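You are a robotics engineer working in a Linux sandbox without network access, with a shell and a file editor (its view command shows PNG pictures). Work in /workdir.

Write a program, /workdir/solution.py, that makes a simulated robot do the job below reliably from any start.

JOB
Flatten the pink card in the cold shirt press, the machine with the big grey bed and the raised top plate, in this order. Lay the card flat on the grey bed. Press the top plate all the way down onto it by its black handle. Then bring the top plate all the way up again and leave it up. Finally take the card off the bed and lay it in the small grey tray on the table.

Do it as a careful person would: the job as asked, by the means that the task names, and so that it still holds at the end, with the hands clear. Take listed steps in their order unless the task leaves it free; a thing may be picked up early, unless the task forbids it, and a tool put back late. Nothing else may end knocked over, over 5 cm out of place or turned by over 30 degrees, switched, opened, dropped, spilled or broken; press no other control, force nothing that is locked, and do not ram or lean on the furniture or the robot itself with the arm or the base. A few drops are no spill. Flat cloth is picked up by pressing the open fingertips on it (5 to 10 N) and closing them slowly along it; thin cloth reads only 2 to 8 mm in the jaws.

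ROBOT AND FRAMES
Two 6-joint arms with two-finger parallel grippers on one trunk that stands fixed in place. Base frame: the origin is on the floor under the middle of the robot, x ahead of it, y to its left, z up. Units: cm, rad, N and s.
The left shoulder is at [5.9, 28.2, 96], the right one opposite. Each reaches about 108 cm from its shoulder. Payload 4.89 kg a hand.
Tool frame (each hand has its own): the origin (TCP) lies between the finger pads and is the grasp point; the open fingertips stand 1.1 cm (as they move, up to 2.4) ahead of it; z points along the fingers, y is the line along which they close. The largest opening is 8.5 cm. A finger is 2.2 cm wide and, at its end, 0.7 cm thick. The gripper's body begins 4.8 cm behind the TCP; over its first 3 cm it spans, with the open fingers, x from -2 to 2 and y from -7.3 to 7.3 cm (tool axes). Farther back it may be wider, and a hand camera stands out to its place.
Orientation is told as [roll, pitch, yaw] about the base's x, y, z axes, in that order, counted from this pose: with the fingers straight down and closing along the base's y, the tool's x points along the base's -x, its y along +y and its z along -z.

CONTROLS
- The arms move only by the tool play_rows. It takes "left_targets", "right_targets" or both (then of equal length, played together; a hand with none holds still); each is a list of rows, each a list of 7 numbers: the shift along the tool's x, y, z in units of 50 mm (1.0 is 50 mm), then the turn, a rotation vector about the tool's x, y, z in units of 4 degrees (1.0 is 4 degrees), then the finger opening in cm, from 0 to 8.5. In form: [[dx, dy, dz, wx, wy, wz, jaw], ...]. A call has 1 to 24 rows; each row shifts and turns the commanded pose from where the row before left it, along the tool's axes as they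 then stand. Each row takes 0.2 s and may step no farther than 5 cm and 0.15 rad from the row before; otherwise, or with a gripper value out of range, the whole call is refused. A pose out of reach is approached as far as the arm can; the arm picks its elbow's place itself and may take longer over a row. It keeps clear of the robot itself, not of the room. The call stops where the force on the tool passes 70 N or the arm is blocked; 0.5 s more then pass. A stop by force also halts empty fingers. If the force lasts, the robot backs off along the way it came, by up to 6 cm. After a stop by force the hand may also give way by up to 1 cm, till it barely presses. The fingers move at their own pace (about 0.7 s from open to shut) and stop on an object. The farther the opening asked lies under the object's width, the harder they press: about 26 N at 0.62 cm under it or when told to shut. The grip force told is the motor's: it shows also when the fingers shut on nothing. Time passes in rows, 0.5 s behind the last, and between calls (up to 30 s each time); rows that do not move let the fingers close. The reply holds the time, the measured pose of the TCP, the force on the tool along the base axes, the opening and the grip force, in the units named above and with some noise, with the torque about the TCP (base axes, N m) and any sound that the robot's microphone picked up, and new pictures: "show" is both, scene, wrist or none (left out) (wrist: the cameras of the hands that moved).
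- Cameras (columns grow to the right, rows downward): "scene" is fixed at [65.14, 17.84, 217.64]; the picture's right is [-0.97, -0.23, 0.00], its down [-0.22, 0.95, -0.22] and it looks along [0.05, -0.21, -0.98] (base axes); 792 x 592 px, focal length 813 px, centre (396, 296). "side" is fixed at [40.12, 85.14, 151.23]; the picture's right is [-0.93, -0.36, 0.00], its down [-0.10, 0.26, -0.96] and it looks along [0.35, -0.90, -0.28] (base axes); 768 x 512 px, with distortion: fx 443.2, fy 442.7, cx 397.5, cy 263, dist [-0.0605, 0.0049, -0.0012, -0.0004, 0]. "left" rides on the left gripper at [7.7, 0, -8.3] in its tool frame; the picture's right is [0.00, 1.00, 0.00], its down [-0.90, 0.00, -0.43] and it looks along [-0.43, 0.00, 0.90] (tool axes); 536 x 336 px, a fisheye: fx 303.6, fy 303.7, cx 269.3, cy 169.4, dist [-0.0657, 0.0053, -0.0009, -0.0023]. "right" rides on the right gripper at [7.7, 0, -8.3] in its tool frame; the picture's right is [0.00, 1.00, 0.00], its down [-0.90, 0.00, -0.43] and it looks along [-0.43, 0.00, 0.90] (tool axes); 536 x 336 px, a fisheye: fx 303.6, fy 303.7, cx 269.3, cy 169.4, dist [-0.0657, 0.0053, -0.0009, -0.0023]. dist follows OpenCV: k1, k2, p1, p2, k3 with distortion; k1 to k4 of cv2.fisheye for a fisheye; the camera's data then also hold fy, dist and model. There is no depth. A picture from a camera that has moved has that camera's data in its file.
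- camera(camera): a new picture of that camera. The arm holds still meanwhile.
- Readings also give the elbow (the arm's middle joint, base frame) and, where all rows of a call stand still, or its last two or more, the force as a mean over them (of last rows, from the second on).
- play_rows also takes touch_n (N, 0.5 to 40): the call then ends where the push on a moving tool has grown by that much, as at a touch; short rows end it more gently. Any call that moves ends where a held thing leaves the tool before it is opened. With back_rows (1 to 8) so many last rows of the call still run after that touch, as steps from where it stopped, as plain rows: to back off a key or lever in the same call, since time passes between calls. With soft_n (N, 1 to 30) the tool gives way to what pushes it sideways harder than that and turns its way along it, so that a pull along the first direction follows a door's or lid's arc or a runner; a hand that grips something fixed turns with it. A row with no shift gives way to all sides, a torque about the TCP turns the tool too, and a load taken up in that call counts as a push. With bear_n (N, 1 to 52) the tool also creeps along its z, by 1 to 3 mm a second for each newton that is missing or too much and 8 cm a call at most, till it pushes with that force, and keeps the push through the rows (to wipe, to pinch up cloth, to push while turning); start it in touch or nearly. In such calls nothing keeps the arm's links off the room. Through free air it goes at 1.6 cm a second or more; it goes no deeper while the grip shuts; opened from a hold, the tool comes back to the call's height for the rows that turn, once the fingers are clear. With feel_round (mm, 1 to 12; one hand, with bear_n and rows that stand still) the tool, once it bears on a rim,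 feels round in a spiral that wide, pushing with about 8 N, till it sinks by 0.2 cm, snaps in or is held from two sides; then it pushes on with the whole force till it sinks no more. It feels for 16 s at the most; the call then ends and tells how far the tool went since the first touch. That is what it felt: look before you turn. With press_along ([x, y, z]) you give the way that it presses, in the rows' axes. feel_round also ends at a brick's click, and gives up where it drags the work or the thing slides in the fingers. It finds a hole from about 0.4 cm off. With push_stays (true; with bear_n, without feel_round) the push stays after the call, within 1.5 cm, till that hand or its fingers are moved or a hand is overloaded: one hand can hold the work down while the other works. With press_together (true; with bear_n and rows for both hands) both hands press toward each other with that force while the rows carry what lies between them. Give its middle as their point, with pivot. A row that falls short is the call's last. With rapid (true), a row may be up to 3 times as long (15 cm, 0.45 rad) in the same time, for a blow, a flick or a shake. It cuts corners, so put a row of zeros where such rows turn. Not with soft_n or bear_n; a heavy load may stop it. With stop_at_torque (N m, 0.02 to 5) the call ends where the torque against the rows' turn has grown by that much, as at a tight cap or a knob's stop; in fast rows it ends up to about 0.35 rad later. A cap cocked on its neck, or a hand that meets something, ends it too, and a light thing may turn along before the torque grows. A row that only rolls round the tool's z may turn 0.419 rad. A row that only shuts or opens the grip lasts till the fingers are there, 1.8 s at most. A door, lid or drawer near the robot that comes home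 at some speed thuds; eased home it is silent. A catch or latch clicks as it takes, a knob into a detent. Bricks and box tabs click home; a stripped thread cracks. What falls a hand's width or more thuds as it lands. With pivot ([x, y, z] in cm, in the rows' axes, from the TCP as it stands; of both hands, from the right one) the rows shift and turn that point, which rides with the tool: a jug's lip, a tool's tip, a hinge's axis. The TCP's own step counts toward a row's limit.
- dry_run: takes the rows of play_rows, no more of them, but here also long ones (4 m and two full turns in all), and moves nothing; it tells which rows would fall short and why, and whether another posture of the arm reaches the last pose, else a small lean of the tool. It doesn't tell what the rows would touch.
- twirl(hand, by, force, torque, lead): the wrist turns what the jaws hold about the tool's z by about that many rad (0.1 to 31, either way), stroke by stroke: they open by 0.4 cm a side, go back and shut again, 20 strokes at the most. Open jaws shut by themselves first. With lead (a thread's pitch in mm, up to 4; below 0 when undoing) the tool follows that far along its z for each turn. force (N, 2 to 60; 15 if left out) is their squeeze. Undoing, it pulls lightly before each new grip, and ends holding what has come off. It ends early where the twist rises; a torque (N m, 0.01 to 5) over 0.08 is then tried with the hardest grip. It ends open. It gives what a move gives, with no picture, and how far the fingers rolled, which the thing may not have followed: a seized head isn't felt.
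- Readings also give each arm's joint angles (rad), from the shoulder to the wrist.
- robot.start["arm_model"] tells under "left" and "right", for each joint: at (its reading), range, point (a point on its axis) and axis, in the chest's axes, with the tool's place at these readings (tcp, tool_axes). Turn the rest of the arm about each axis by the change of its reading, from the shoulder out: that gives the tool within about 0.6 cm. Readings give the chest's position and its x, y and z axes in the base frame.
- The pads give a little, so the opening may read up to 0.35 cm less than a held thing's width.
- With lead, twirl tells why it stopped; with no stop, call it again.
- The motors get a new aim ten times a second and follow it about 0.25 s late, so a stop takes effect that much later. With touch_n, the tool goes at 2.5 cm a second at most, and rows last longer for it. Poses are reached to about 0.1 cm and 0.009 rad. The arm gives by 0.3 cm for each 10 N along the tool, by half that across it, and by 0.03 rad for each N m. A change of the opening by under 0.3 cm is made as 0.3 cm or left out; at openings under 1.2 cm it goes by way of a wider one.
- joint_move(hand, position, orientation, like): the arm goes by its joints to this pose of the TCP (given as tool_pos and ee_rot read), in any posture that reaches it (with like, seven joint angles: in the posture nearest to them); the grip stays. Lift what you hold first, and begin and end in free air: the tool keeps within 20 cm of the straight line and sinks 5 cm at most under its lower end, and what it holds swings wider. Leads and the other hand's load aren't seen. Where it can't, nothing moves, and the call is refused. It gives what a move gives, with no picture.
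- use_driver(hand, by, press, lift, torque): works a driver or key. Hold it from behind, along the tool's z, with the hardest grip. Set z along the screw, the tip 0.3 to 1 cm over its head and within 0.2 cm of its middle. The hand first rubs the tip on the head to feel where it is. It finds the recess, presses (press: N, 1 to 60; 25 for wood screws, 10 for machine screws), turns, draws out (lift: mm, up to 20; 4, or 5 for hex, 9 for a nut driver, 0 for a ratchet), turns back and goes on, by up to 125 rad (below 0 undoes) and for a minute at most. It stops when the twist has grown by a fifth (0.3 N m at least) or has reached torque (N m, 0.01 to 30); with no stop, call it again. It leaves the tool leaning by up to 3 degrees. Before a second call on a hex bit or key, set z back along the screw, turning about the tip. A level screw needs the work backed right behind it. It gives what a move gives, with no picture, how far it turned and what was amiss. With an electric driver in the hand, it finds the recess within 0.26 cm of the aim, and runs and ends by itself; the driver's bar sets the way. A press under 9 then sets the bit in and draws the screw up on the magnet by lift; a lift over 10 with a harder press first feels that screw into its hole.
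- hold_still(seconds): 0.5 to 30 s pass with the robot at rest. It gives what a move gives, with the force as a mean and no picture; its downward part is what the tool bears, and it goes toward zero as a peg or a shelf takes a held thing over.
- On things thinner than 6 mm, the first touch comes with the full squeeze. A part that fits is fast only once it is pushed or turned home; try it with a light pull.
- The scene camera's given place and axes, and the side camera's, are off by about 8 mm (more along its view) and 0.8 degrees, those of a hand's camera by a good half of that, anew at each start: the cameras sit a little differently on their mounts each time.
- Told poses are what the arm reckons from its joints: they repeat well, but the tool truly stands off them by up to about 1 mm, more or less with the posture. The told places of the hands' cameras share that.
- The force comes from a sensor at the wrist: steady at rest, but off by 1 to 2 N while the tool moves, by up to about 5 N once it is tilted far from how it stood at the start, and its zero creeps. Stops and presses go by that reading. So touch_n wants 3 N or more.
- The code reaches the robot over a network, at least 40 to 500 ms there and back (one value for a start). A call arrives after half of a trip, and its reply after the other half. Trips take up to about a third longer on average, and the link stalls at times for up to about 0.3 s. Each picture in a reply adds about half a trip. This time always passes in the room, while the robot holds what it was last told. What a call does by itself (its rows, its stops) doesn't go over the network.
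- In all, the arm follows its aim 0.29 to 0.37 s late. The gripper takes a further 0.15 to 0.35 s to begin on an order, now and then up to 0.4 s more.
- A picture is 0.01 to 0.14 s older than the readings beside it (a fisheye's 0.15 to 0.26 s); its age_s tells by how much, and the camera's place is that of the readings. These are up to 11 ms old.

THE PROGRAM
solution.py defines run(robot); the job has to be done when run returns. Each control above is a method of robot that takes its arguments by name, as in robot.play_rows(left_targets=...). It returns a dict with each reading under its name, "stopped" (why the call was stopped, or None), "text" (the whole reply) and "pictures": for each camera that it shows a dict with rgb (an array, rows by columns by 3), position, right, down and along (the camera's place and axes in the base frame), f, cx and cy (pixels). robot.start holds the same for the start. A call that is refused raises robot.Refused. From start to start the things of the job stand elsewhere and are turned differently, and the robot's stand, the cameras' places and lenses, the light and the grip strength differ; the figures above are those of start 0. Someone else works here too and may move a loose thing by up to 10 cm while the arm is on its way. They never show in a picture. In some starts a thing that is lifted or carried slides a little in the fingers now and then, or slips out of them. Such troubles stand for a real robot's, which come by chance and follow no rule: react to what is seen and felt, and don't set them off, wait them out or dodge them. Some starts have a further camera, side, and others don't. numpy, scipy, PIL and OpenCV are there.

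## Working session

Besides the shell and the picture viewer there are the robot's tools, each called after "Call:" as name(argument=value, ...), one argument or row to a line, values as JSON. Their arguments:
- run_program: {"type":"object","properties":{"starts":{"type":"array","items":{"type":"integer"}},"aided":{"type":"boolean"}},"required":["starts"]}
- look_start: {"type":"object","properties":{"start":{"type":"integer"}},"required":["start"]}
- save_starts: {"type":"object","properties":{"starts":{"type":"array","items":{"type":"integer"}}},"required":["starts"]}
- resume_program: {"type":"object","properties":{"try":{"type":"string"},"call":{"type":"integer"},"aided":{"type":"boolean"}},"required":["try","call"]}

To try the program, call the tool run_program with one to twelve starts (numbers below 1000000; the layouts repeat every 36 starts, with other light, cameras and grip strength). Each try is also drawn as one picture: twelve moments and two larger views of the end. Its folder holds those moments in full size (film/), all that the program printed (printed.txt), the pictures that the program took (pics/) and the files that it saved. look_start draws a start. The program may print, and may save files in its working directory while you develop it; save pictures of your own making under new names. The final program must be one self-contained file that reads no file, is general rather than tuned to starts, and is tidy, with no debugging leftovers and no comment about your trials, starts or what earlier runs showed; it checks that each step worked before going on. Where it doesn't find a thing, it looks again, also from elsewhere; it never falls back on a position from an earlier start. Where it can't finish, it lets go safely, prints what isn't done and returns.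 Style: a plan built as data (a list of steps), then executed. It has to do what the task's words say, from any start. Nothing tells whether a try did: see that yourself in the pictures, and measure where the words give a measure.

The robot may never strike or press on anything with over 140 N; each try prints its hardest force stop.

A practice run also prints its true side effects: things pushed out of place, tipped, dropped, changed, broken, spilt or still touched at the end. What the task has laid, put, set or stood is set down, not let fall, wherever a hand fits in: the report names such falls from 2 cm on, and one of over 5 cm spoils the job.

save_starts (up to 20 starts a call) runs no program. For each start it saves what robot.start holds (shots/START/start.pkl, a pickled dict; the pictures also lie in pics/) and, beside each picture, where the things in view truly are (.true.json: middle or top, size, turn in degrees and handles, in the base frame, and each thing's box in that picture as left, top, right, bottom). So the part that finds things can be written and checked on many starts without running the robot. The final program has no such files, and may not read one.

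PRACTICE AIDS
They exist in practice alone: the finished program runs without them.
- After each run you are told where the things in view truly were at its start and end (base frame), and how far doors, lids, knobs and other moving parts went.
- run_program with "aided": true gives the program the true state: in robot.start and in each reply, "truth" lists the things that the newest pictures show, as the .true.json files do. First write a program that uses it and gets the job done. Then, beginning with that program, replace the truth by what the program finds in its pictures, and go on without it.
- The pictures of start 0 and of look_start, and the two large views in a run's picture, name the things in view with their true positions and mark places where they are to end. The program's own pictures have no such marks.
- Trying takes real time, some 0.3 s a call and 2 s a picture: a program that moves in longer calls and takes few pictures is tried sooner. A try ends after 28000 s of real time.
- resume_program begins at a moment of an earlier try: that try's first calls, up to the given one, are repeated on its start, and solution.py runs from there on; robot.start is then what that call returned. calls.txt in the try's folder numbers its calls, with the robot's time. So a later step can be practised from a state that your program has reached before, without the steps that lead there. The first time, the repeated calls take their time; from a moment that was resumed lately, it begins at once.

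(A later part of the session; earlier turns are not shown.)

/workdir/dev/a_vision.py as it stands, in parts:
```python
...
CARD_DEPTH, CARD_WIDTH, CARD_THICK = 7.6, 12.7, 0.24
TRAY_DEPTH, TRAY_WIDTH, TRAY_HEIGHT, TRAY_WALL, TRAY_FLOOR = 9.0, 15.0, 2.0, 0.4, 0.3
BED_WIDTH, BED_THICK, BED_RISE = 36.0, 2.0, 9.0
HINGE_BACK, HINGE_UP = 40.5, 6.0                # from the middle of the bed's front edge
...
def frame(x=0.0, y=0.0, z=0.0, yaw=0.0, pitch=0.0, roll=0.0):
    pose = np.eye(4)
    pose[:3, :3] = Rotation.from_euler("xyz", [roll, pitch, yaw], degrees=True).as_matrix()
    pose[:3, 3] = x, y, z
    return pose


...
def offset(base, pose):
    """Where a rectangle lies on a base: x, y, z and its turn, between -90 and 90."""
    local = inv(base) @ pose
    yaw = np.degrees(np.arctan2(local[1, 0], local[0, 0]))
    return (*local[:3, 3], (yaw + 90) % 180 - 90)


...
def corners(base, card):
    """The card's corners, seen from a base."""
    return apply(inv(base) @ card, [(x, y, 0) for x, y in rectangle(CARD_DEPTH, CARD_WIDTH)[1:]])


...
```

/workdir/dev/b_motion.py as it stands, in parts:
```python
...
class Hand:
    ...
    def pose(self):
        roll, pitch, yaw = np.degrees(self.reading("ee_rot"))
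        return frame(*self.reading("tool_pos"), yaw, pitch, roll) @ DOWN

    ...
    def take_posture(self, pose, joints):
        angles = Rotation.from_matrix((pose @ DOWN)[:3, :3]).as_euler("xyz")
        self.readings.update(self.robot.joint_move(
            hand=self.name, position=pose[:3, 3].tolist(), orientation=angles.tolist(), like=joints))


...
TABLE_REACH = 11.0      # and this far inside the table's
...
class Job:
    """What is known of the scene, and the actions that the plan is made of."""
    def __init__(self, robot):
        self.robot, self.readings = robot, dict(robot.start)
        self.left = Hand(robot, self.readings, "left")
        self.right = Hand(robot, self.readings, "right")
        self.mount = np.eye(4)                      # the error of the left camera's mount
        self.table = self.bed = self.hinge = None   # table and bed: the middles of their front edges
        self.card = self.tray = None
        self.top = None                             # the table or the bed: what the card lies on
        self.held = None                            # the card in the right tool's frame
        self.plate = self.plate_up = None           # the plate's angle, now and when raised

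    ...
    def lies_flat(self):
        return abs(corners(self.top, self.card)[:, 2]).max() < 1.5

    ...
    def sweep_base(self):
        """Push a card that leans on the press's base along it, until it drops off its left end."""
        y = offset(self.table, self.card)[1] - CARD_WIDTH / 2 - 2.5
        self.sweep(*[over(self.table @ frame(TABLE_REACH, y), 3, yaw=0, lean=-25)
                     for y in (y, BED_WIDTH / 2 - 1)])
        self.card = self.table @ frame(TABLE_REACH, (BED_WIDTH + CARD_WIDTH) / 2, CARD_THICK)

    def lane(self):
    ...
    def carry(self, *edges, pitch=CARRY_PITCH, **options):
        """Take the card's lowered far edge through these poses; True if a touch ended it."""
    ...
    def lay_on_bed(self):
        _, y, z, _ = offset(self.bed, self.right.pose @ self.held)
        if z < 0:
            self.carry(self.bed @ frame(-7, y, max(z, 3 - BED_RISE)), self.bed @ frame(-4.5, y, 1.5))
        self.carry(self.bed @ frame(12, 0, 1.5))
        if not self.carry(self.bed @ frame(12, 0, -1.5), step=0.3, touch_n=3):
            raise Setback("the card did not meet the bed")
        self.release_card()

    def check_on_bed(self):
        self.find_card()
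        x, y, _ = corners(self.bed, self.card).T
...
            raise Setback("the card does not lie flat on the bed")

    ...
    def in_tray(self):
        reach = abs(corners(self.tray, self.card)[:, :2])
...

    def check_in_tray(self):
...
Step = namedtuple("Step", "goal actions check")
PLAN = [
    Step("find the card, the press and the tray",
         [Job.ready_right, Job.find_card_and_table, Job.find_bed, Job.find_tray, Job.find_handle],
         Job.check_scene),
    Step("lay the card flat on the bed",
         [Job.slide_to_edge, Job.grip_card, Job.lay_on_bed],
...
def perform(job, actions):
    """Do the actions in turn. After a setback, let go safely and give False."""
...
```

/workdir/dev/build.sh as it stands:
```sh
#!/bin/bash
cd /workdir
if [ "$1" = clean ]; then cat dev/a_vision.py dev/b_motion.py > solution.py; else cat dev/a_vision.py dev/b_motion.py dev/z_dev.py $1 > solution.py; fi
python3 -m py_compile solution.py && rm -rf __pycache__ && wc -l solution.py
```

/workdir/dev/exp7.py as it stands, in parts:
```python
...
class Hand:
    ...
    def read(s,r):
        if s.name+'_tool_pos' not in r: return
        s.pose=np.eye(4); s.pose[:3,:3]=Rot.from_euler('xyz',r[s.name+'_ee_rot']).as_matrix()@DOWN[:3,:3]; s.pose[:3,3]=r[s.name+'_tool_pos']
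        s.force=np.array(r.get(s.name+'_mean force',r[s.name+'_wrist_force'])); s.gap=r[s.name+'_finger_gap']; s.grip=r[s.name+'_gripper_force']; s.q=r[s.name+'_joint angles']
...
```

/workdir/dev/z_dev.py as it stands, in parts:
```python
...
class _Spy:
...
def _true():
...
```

```bash
cd /workdir && awk '/release_card/{f=1} f' runs/019_start3/log.txt | grep "== \|SETBACK\|fit tray\|fit card 2" | tail -24 | cut -c1-130; grep -n "CAM scene" runs/018_start22/log.txt; cat > dev/test_resume.py <<'E'
# test harness: resume with the fixed things taken from the truth
def run(robot):
    spy = _Spy(robot); job = Job(spy); _JOB.append(job)
    spy.camera(camera="scene"); T = _true()
    job.table, job.bed, job.tray = T["table"], T["bed"], T["tray"]
    job.hinge = job.bed @ frame(HINGE_BACK, 0, HINGE_UP); job.card = frame(*T["card"][:3, 3])
    try: print(perform(job, PLAN[1].actions), perform(job, [PLAN[1].check]))
    finally: pickle.dump(_VIEWS, open("views.pkl", "wb"))
E
dev/build.sh dev/test_resume.py
```

```text
      fit card 2 share 0.69 [62.5  -9.64 86.64  0.18] tilt 0.2
   == card [62.5  -9.64 86.64  0.18] err [-0.3  -0.04  0.1   0.18] ('flat', True, 'tilt 0 true', 0)
      fit tray 1 share 0.92 [ 63.32 -10.03  88.     0.26] tilt 0.0
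SETBACK check_in_tray the card does not lie flat in the tray
      fit tray 1 share 0.69 [ 63.12 -10.17  88.     0.41] tilt 0.0
      fit tray 1 share 0.98 [ 63.3  -10.03  88.     0.2 ] tilt 0.0
   == tray [ 63.3  -10.03  88.     0.2 ] err [-0.    0.07 -0.   -0.8 ] 
      fit card 2 share 0.69 [62.72 -9.64 86.63 -0.09] tilt 0.2
   == card [62.72 -9.64 86.63 -0.09] err [-0.08 -0.04  0.09 -0.09] ('flat', True, 'tilt 0 true', 0)
SETBACK slide_to_edge the card already lies in the tray
      fit card 2 share 0.69 [62.49 -9.63 86.61  0.13] tilt 0.5
   == card [62.49 -9.63 86.61  0.13] err [-0.31 -0.03  0.07  0.13] ('flat', True, 'tilt 1 true', 0)
      fit tray 1 share 0.94 [ 63.29 -10.02  88.     0.27] tilt 0.0
SETBACK check_in_tray the card does not lie flat in the tray
      fit tray 1 share 0.71 [ 63.1  -10.47  88.     0.34] tilt 0.0
      fit tray 1 share 0.99 [ 63.32 -10.    88.     0.22] tilt 0.0
   == tray [ 63.32 -10.    88.     0.22] err [ 0.02  0.1  -0.   -0.78] 
      fit card 2 share 0.69 [62.73 -9.63 86.64 -0.02] tilt 0.4
   == card [62.73 -9.63 86.64 -0.02] err [-0.07 -0.03  0.1  -0.02] ('flat', True, 'tilt 0 true', 0)
SETBACK slide_to_edge the card already lies in the tray
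      fit card 2 share 0.69 [62.72 -9.64 86.62 -0.06] tilt 0.2
   == card [62.72 -9.64 86.62 -0.06] err [-0.08 -0.04  0.08 -0.06] ('flat', True, 'tilt 0 true', 0)
      fit tray 1 share 0.95 [ 63.29 -10.02  88.     0.31] tilt 0.0
   == tray [ 63.29 -10.02  88.     0.31] err [-0.01  0.08 -0.   -0.69] 
3:#3 spot_card CAM scene
132:#86  CAM scene
970 solution.py
```

```bash
cd /workdir && python3 - <<'E'
p='dev/b_motion.py'; s=open(p).read()
def rep(a,b):
    global s
    assert s.count(a)==1,(s.count(a),a); s=s.replace(a,b)
rep('''        reach = abs(corners(self.tray, self.card)[:, :2])
        return self.lies_flat() and (reach < (TRAY_DEPTH / 2, TRAY_WIDTH / 2)).all()
''','''        """Whether the card lies flat below the rim, as near the middle as the walls keep it."""
        x, y, _, _ = offset(self.tray, self.card)
        return self.lies_flat() and abs(x) < 1.1 and abs(y) < 1.6
''')
open(p,'w').write(s)
E
dev/build.sh dev/test_resume.py
```

```text
971 solution.py
```

Call:
resume_program(
  try="018_start22",
  call=86,
  aided=true,
)

```text
start 22: the program ran to its end; ended at 369 s after 72 calls; force stops 0; side effects: none; picture: runs/020_start22/film.png
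truly, at the start (base frame, cm): tape log card middle [63.9, 11.6, 86.1], turned -90.0 degrees; shirt press bed top [87.0, 9.0, 95.0], turned -90.0 degrees; shirt press platen middle [95.1, 9.0, 117.4], turned to 55.0 degrees (shut 0.0, open 55.0); blank badge tray top [63.0, -10.0, 86.3], turned -90.0 degrees; old notes cassette middle [64.0, -27.0, 86.4], turned -85.0 degrees; badge press lever middle [92.5, -31.0, 126.8], turned to -0.0 degrees (shut 0.0, open 60.0); scrap tape reel middle [66.0, -44.0, 86.5], turned 15.0 degrees; blank badge tray middle [63.0, -10.0, 87.0], turned -90.0 degrees
truly, at the end (base frame, cm): 
truly, parts that move: shirt press platen turns from 0 (shut) to 55 (open) degrees: 55 at the start, 55 to 55 on the way, 55 at the end; badge press lever turns from 0 (shut) to 60 (open) degrees: -0 at the start, -0 to -0 on the way, -0 at the end; badge press ram slides from 0 (shut) to 52 (open) mm: 0 at the start, 0 to 0 on the way, 0 at the end; shirt press switch turns from 0 (shut) to 50 (open) degrees: -0 at the start, -0 to -0 on the way, -0 at the end; bulk eraser switch turns from 0 (shut) to 50 (open) degrees: -0 at the start, -0 to -0 on the way, -0 at the end
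True True
```

View /workdir/runs/020_start22/film.png

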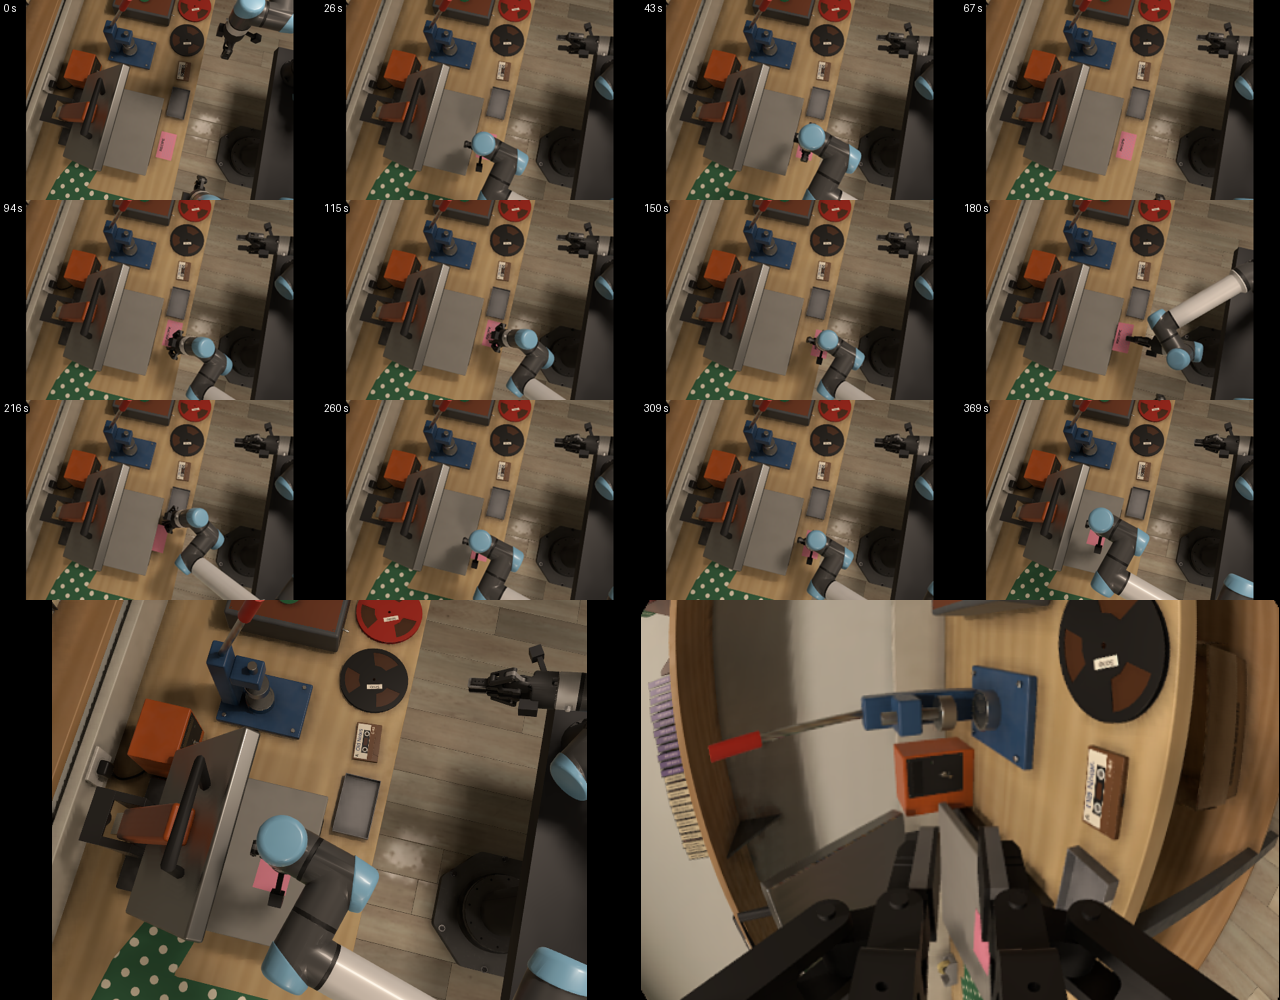

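```bash
cd /workdir && grep "== card\|sweep_base\|SETBACK\|drag_card\|push_card" runs/020_start22/log.txt | cut -c1-130
```

```text
   == card [67.71  9.1  88.31  0.51] err [-0.29  0.    0.17  0.51] ('flat', False, 'tilt 38 true', 150)
#9 sweep_base t=210 l p=[67.05  0.27 99.99] F=[-0.3 -0.1  1.1] gap=1.43 g=0.1 
#10 sweep_base t=216 l p=[66.82  0.25 90.65] F=[-0.5 -0.2  1.5] gap=1.43 g=0.0 ('touch_n', 5) 
#11 sweep_base t=218 l p=[66.83  0.25 89.1 ] F=[-0.9 -0.2  1.8] gap=1.43 g=0.0 ('touch_n', 5) 
#12 sweep_base t=224 l p=[66.8   9.9  89.06] F=[-0.8 -1.4  1.3] gap=1.43 g=0.0 ('touch_n', 5) 
#13 sweep_base t=230 l p=[66.79 19.51 89.02] F=[-0.5 -0.7  1. ] gap=1.43 g=0.1 ('touch_n', 5) 
#14 sweep_base t=234 l p=[66.85 26.25 89.  ] F=[-0.2 -0.8  1.3] gap=1.43 g=0.0 ('touch_n', 5) 
   == card [66.23 12.73 86.62  0.61] err [0.13 0.03 0.38 0.61] ('flat', True, 'tilt 0 true', 180)
#39 drag_card t=289 l p=[59.21  9.15 88.8 ] F=[1.1 1.1 5.1] gap=3.04 g=0.4 ('bear_n', 6) 
#40 drag_card t=291 l p=[59.13  9.05 90.55] F=[-0.6 -0.5  0.8] gap=3.04 g=0.2 
   == card [61.35 10.22 86.24  0.79] err [ 0.05 -0.08  0.    0.79] ('flat', True, 'tilt 0 true', 180)
#50 push_card t=315 l p=[56.99 10.21 86.97] F=[-1.1 -0.4  1.7] gap=8.56 g=0.2 ('bear_n', 4) 
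#51 push_card t=317 l p=[57.04 10.2  89.89] F=[-0.4 -0.6 -0.4] gap=8.53 g=0.0 
   == card [57.1  10.2  86.24  0.77] err [ 0.   -0.1   0.    0.77] ('flat', True, 'tilt 0 true', 180)
   == card [77.89  9.2  95.69 -0.72] err [-0.51  0.1  -0.85 -0.72] ('flat', True, 'tilt 1 true', 160)
```

```bash
cd /workdir && python3 - <<'E'
p='dev/b_motion.py'; s=open(p).read()
def rep(a,b):
    global s
    assert s.count(a)==1,(s.count(a),a); s=s.replace(a,b)
rep('''        self.card = self.table @ frame(TABLE_REACH, (BED_WIDTH + CARD_WIDTH) / 2, CARD_THICK)
''','')
rep('''"""Push a card that leans on the press's base along it, until it drops off its left end."""''','''"""Push a card that leans on the press's base along it, so that it drops flat."""''')
rep('''        self.readings.update(self.robot.joint_move(
            hand=self.name, position=pose[:3, 3].tolist(), orientation=angles.tolist(), like=joints))
''','''        reply = self.robot.joint_move(hand=self.name, position=pose[:3, 3].tolist(),
                                      orientation=angles.tolist(), like=joints)
        self.readings.update(reply)
''')
rep('''            self.carry(self.bed @ frame(-7, y, max(z, 3 - BED_RISE)), self.bed @ frame(-4.5, y, 1.5))
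''','''            self.carry(self.bed @ frame(-7, y, max(z, 3 - BED_RISE)),
                       self.bed @ frame(-4.5, y, 1.5))
''')
rep('''        if self.top is not self.bed or not self.lies_flat() or x.min() < 1 or abs(y).max() > BED_WIDTH / 2 - 1:
''','''        inside = x.min() > 1 and abs(y).max() < BED_WIDTH / 2 - 1
        if not (self.top is self.bed and self.lies_flat() and inside):
''')
open(p,'w').write(s)
E
awk 'length>100{print FILENAME": "FNR": "length}' dev/a_vision.py dev/b_motion.py; dev/build.sh clean; python3 -m pyflakes solution.py 2>&1 | head; for n in $(grep -oE '\b[A-Z][A-Z_]{2,}\b' solution.py | sort | uniq -c | awk '$1<2{print $2}'); do echo unused $n; done
cat > dev/test_tray.py <<'E'
# test harness: the tray is not where it was seen
_hover = Job.hover_over_tray; _once = [True]
def hover_over_tray(job):
    if _once[0]:
        _once[0] = False
        job.tray = job.tray @ (frame(0, 8) if job.bed[1, 3] < 6 else frame(-1, -7))
    _hover(job)
PLAN[4] = Step(PLAN[4].goal, [hover_over_tray if a is Job.hover_over_tray else a for a in PLAN[4].actions], PLAN[4].check)
E
dev/build.sh dev/test_tray.py; sed -n '/sliding the card/,/carrying the card/p' dev/b_motion.py
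```

```text
dev/b_motion.py: 118: 101
888 solution.py
python3.13: No module named pyflakes
unused INTER_LINEAR
unused TM_CCORR
973 solution.py
    # ---- sliding the card with the left hand

    def press_down(self, spot, jaw, force, slack=1):
        """Set the fingertips down at a spot. Gives the options that keep the push up,
        or None if the card has meanwhile been moved by more than the slack."""
        above = frame(z=4.7) @ spot @ DOWN
        self.travel(above, jaw)
        if self.lies_flat():
            if self.left.move(above, step=0.5, touch_n=6):
                raise Setback("something is in the fingers' way")
            if not still_there(self.look(), CARD, self.card, slack):
                return None
        if not self.left.move(frame(z=-6) @ above, step=0.4, touch_n=3):
            raise Setback("the fingertips met nothing")
        push = {"bear_n": force, "press_along": (-self.left.pose[2, :3]).tolist()}
        self.left.move(rest=3, **push)
        return push

    def drag_card(self, goal):
        """Drag the card by its leading side; the hand leans back to keep clear of the press."""
        way = (goal - self.card)[:2, 3]
        x, y, _, _ = offset(self.top, frame(*2 * way / max(norm(way), 2)) @ self.card)
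        x = np.clip(x, 3, BED_REACH if self.top is self.bed else TABLE_REACH)
        push = self.press_down(self.top @ frame(x, y, pitch=-25), NARROW, 6, slack=2)
        if push:
            self.left.shift(*way, step=0.7, **push)
            self.left.shift(z=2)
            self.card = frame(*way) @ self.card

    def push_card(self):
        """Square the card between the open fingers and push it part way over the edge."""
        x, y, _, yaw = offset(self.top, self.card)
        square = 90 if yaw < -8 else -90
        push = self.press_down(self.top @ frame(x, y, yaw=square + yaw), OPEN, 4)
        if push:
            z = offset(self.top, self.left.pose)[2]
            overshoot = -16 * np.sign(yaw) if abs(yaw) > 3 else 0
            end = EDGE_X - (OPEN - CARD_DEPTH) / 2 - 0.2
            stages = [(x, square + overshoot), (x, square), (end, square), (EDGE_X, square)]
            self.left.move(*[self.top @ frame(x, y, z, yaw) @ DOWN for x, yaw in stages],
                           step=0.4, turn=0.08, **push)
            self.left.shift(z=3, step=1)
            self.card = self.top @ frame(EDGE_X, y, CARD_THICK)

    def sweep(self, *poses):
        """Lead the nearly shut fingers through the poses, ready to stop at a touch."""
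        self.travel(poses[0], AJAR)
        if any(self.left.move(pose, step=0.4, touch_n=5) for pose in poses):
            raise Setback("something is in the fingers' way")

    def sweep_rim(self):
        """Push a card off the tray's rim by its raised edge: into the tray, or out to the left."""
        walls = [self.tray @ frame(yaw=90 * turn) @ frame(size / 2 - TRAY_WALL)
                 for turn, size in enumerate([TRAY_DEPTH, TRAY_WIDTH] * 2)]
        side = np.argmax([corners(wall, self.card)[:, 0].max() for wall in walls])
        wall, gap, yaw = walls[side], 2.2, 0 if side % 2 else -90
        if offset(wall, self.card)[0] > 0:
            if side != 1:
                raise Setback("the card lies out of reach beside the tray")
            wall, gap = wall @ frame(2, yaw=180), 3.8
        x, y, _ = corners(wall, self.card).T
        aside = 0.6 * np.average(y, weights=np.maximum(x, 0.01))
        if side == 0:
            aside = min(aside, offset(wall, self.bed)[1] - BED_WIDTH / 2 - 2.5)
        self.press_down(self.table @ frame(TURN_X, self.lane() + 5, yaw=yaw), AJAR, 3)
        rim = offset(wall, self.left.pose)[2] + TRAY_HEIGHT + CARD_THICK / 3
        stages = [(x.max() + 2.4, -1), (gap, -1), (gap, 0), (0.6, 0), (gap, 1)]
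        self.sweep(*[over(wall @ frame(x, aside), rim + z, yaw=yaw) for x, z in stages])
        self.find_tray()

    def sweep_base(self):
        """Push a card that leans on the press's base along it, so that it drops flat."""
        y = offset(self.table, self.card)[1] - CARD_WIDTH / 2 - 2.5
        self.sweep(*[over(self.table @ frame(TABLE_REACH, y), 3, yaw=0, lean=-25)
                     for y in (y, BED_WIDTH / 2 - 1)])

    def lane(self):
        """Where along the table's edge the card is clear of the tray."""
        return max(offset(self.table, self.tray)[1] + 20, 0)

    def slide_to_edge(self):
        """Slide the card until it lies square, juts over the edge and is clear of the tray."""
        for _ in range(2 * TRIES):
            self.find_card()
            if self.in_tray():
                raise Setback("the card already lies in the tray")
            x, y, _, yaw = offset(self.top, self.card)
            lane, room = (0, ROOM_X) if self.top is self.bed else (self.lane(), TURN_X + 1.2)
            flat = self.lies_flat()
            in_lane = flat and abs(y - lane) < 3
            if in_lane and abs(x - EDGE_X) < 0.5 and abs(yaw) < 6:
                return
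            if not flat and distance(self.card, self.tray) < (TRAY_WIDTH + CARD_WIDTH) / 2:
                self.sweep_rim()
            elif not flat and self.top is self.table:
                self.sweep_base()
            elif in_lane and (EDGE_X if abs(yaw) < 3 else TURN_X - 1) < x < room:
                self.push_card()
            else:
                self.drag_card(self.top @ frame(TURN_X, lane))
        raise Setback("the card would not come to the edge")

    # ---- carrying the card with the right hand
```

Call:
run_program(
  starts=[319,19,2],
  aided=true,
)

```text
start 319: the program ran to its end; ended at 479 s after 203 calls; force stops 0; side effects: none; picture: runs/021_start319/film.png
truly, at the start (base frame, cm): tape log card middle [63.6, 0.6, 86.1], turned 0.0 degrees; shirt press bed top [87.0, 4.0, 95.0], turned -90.0 degrees; shirt press platen middle [95.1, 4.0, 117.4], turned to 55.0 degrees (shut 0.0, open 55.0); blank badge tray top [63.0, -15.0, 86.3], turned -90.0 degrees; old notes cassette middle [64.0, -32.0, 86.4], turned -85.0 degrees; blank badge tray middle [63.0, -15.0, 87.0], turned -90.0 degrees; badge press lever middle [92.5, -36.0, 126.8], turned to -0.0 degrees (shut 0.0, open 60.0); scrap tape reel middle [66.0, -49.0, 86.5], turned 15.0 degrees
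truly, at the end (base frame, cm): tape log card middle [63.0, -14.7, 86.4], turned 90.0 degrees; shirt press bed top [87.0, 4.0, 95.0], turned -90.0 degrees; shirt press platen middle [95.1, 4.0, 117.4], turned to 55.0 degrees (shut 0.0, open 55.0); blank badge tray top [63.0, -15.0, 86.3], turned -90.0 degrees; old notes cassette middle [64.0, -32.0, 86.4], turned -85.0 degrees; scrap tape reel middle [66.0, -49.0, 86.5], turned 15.0 degrees; blank badge tray middle [63.0, -15.0, 87.0], turned -90.0 degrees; bulk eraser switch middle [76.0, -59.0, 90.3], turned to -0.0 degrees (shut 0.0, open 50.0)
truly, parts that move: shirt press platen turns from 0 (shut) to 55 (open) degrees: 55 at the start, 0.2 to 55 on the way, 55 at the end; badge press lever turns from 0 (shut) to 60 (open) degrees: -0 at the start, -0 to -0 on the way, -0 at the end; bulk eraser switch turns from 0 (shut) to 50 (open) degrees: -0 at the start, -0 to -0 on the way, -0 at the end; shirt press switch turns from 0 (shut) to 50 (open) degrees: -0 at the start, -0 to -0 on the way, -0 at the end; badge press ram slides from 0 (shut) to 52 (open) mm: 0 at the start, 0 to 0 on the way, 0 at the end
Setback in hover_over_tray: the tray was moved
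Setback in check_in_tray: the card does not lie flat in the tray
Done: the card was pressed and lies in the tray.

start 19: the program ran to its end; ended at 470 s after 206 calls; force stops 0; side effects: none; picture: runs/021_start19/film.png
truly, at the start (base frame, cm): tape log card middle [68.3, 11.8, 86.1], turned 57.0 degrees; shirt press bed top [92.0, 9.0, 95.0], turned -90.0 degrees; shirt press platen middle [100.1, 9.0, 117.4], turned to 55.0 degrees (shut 0.0, open 55.0); blank badge tray top [68.0, -10.0, 86.3], turned -90.0 degrees; old notes cassette middle [69.0, -27.0, 86.4], turned -85.0 degrees; blank badge tray middle [68.0, -10.0, 87.0], turned -90.0 degrees; scrap tape reel middle [71.0, -44.0, 86.5], turned 15.0 degrees
truly, at the end (base frame, cm): tape log card middle [68.1, -9.8, 86.4], turned 89.0 degrees; shirt press bed top [92.0, 9.0, 95.0], turned -90.0 degrees; shirt press platen middle [100.1, 9.0, 117.4], turned to 55.0 degrees (shut 0.0, open 55.0); blank badge tray top [68.0, -10.0, 86.3], turned -90.0 degrees; old notes cassette middle [69.0, -27.0, 86.4], turned -85.0 degrees; scrap tape reel middle [71.0, -44.0, 86.5], turned 15.0 degrees; blank badge tray middle [68.0, -10.0, 87.0], turned -90.0 degrees
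truly, parts that move: shirt press platen turns from 0 (shut) to 55 (open) degrees: 55 at the start, 0.2 to 55 on the way, 55 at the end; badge press ram slides from 0 (shut) to 52 (open) mm: 0 at the start, 0 to 0 on the way, 0 at the end; shirt press switch turns from 0 (shut) to 50 (open) degrees: -0 at the start, -0 to -0 on the way, -0 at the end; badge press lever turns from 0 (shut) to 60 (open) degrees: -0 at the start, -0 to -0 on the way, -0 at the end
Setback in hover_over_tray: the tray was moved
Setback in check_in_tray: the card does not lie flat in the tray
Done: the card was pressed and lies in the tray.

start 2: the program ran to its end; ended at 468 s after 202 calls; force stops 0; side effects: none; picture: runs/021_start2/film.png
truly, at the start (base frame, cm): tape log card middle [62.5, 8.1, 86.1], turned -10.0 degrees; shirt press bed top [87.0, -1.0, 95.0], turned -90.0 degrees; shirt press platen middle [95.1, -1.0, 117.4], turned to 55.0 degrees (shut 0.0, open 55.0); blank badge tray top [63.0, -20.0, 86.3], turned -90.0 degrees; blank badge tray middle [63.0, -20.0, 87.0], turned -90.0 degrees; old notes cassette middle [64.0, -37.0, 86.4], turned -85.0 degrees; badge press lever middle [92.5, -41.0, 126.8], turned to -0.0 degrees (shut 0.0, open 60.0)
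truly, at the end (base frame, cm): tape log card middle [62.9, -19.8, 86.4], turned -88.0 degrees; shirt press bed top [87.0, -1.0, 95.0], turned -90.0 degrees; shirt press platen middle [95.1, -1.0, 117.4], turned to 55.0 degrees (shut 0.0, open 55.0); blank badge tray top [63.0, -20.0, 86.3], turned -90.0 degrees; old notes cassette middle [64.0, -37.0, 86.4], turned -85.0 degrees; blank badge tray middle [63.0, -20.0, 87.0], turned -90.0 degrees; scrap tape reel middle [66.0, -54.0, 86.5], turned 15.0 degrees
truly, parts that move: shirt press platen turns from 0 (shut) to 55 (open) degrees: 55 at the start, 0.2 to 55 on the way, 55 at the end; badge press lever turns from 0 (shut) to 60 (open) degrees: -0 at the start, -0 to -0 on the way, -0 at the end; badge press ram slides from 0 (shut) to 52 (open) mm: 0 at the start, 0 to 0 on the way, 0 at the end; shirt press switch turns from 0 (shut) to 50 (open) degrees: -0 at the start, -0 to -0 on the way, -0 at the end
Setback in hover_over_tray: the tray was moved
Setback in check_in_tray: the card does not lie flat in the tray
Done: the card was pressed and lies in the tray.
```

```bash
cd /workdir && sed -n 118p dev/b_motion.py && python3 - <<'E'
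p='dev/b_motion.py'; s=open(p).read()
a='''self.hinge = None   # table and bed: the middles of their front edges'''
if a in s and len([l for l in s.split('\n') if a in l][0])>100: s=s.replace(a,'''self.hinge = None   # table and bed: mid front edge''')
open(p,'w').write(s)
E
awk 'length>100{print FILENAME": "FNR": "$0}' dev/a_vision.py dev/b_motion.py; dev/build.sh clean; grep -n "truth\|open(\|pickle" solution.py
```

```text
        self.table = self.bed = self.hinge = None   # table and bed: the middles of their front edges
888 solution.py
```

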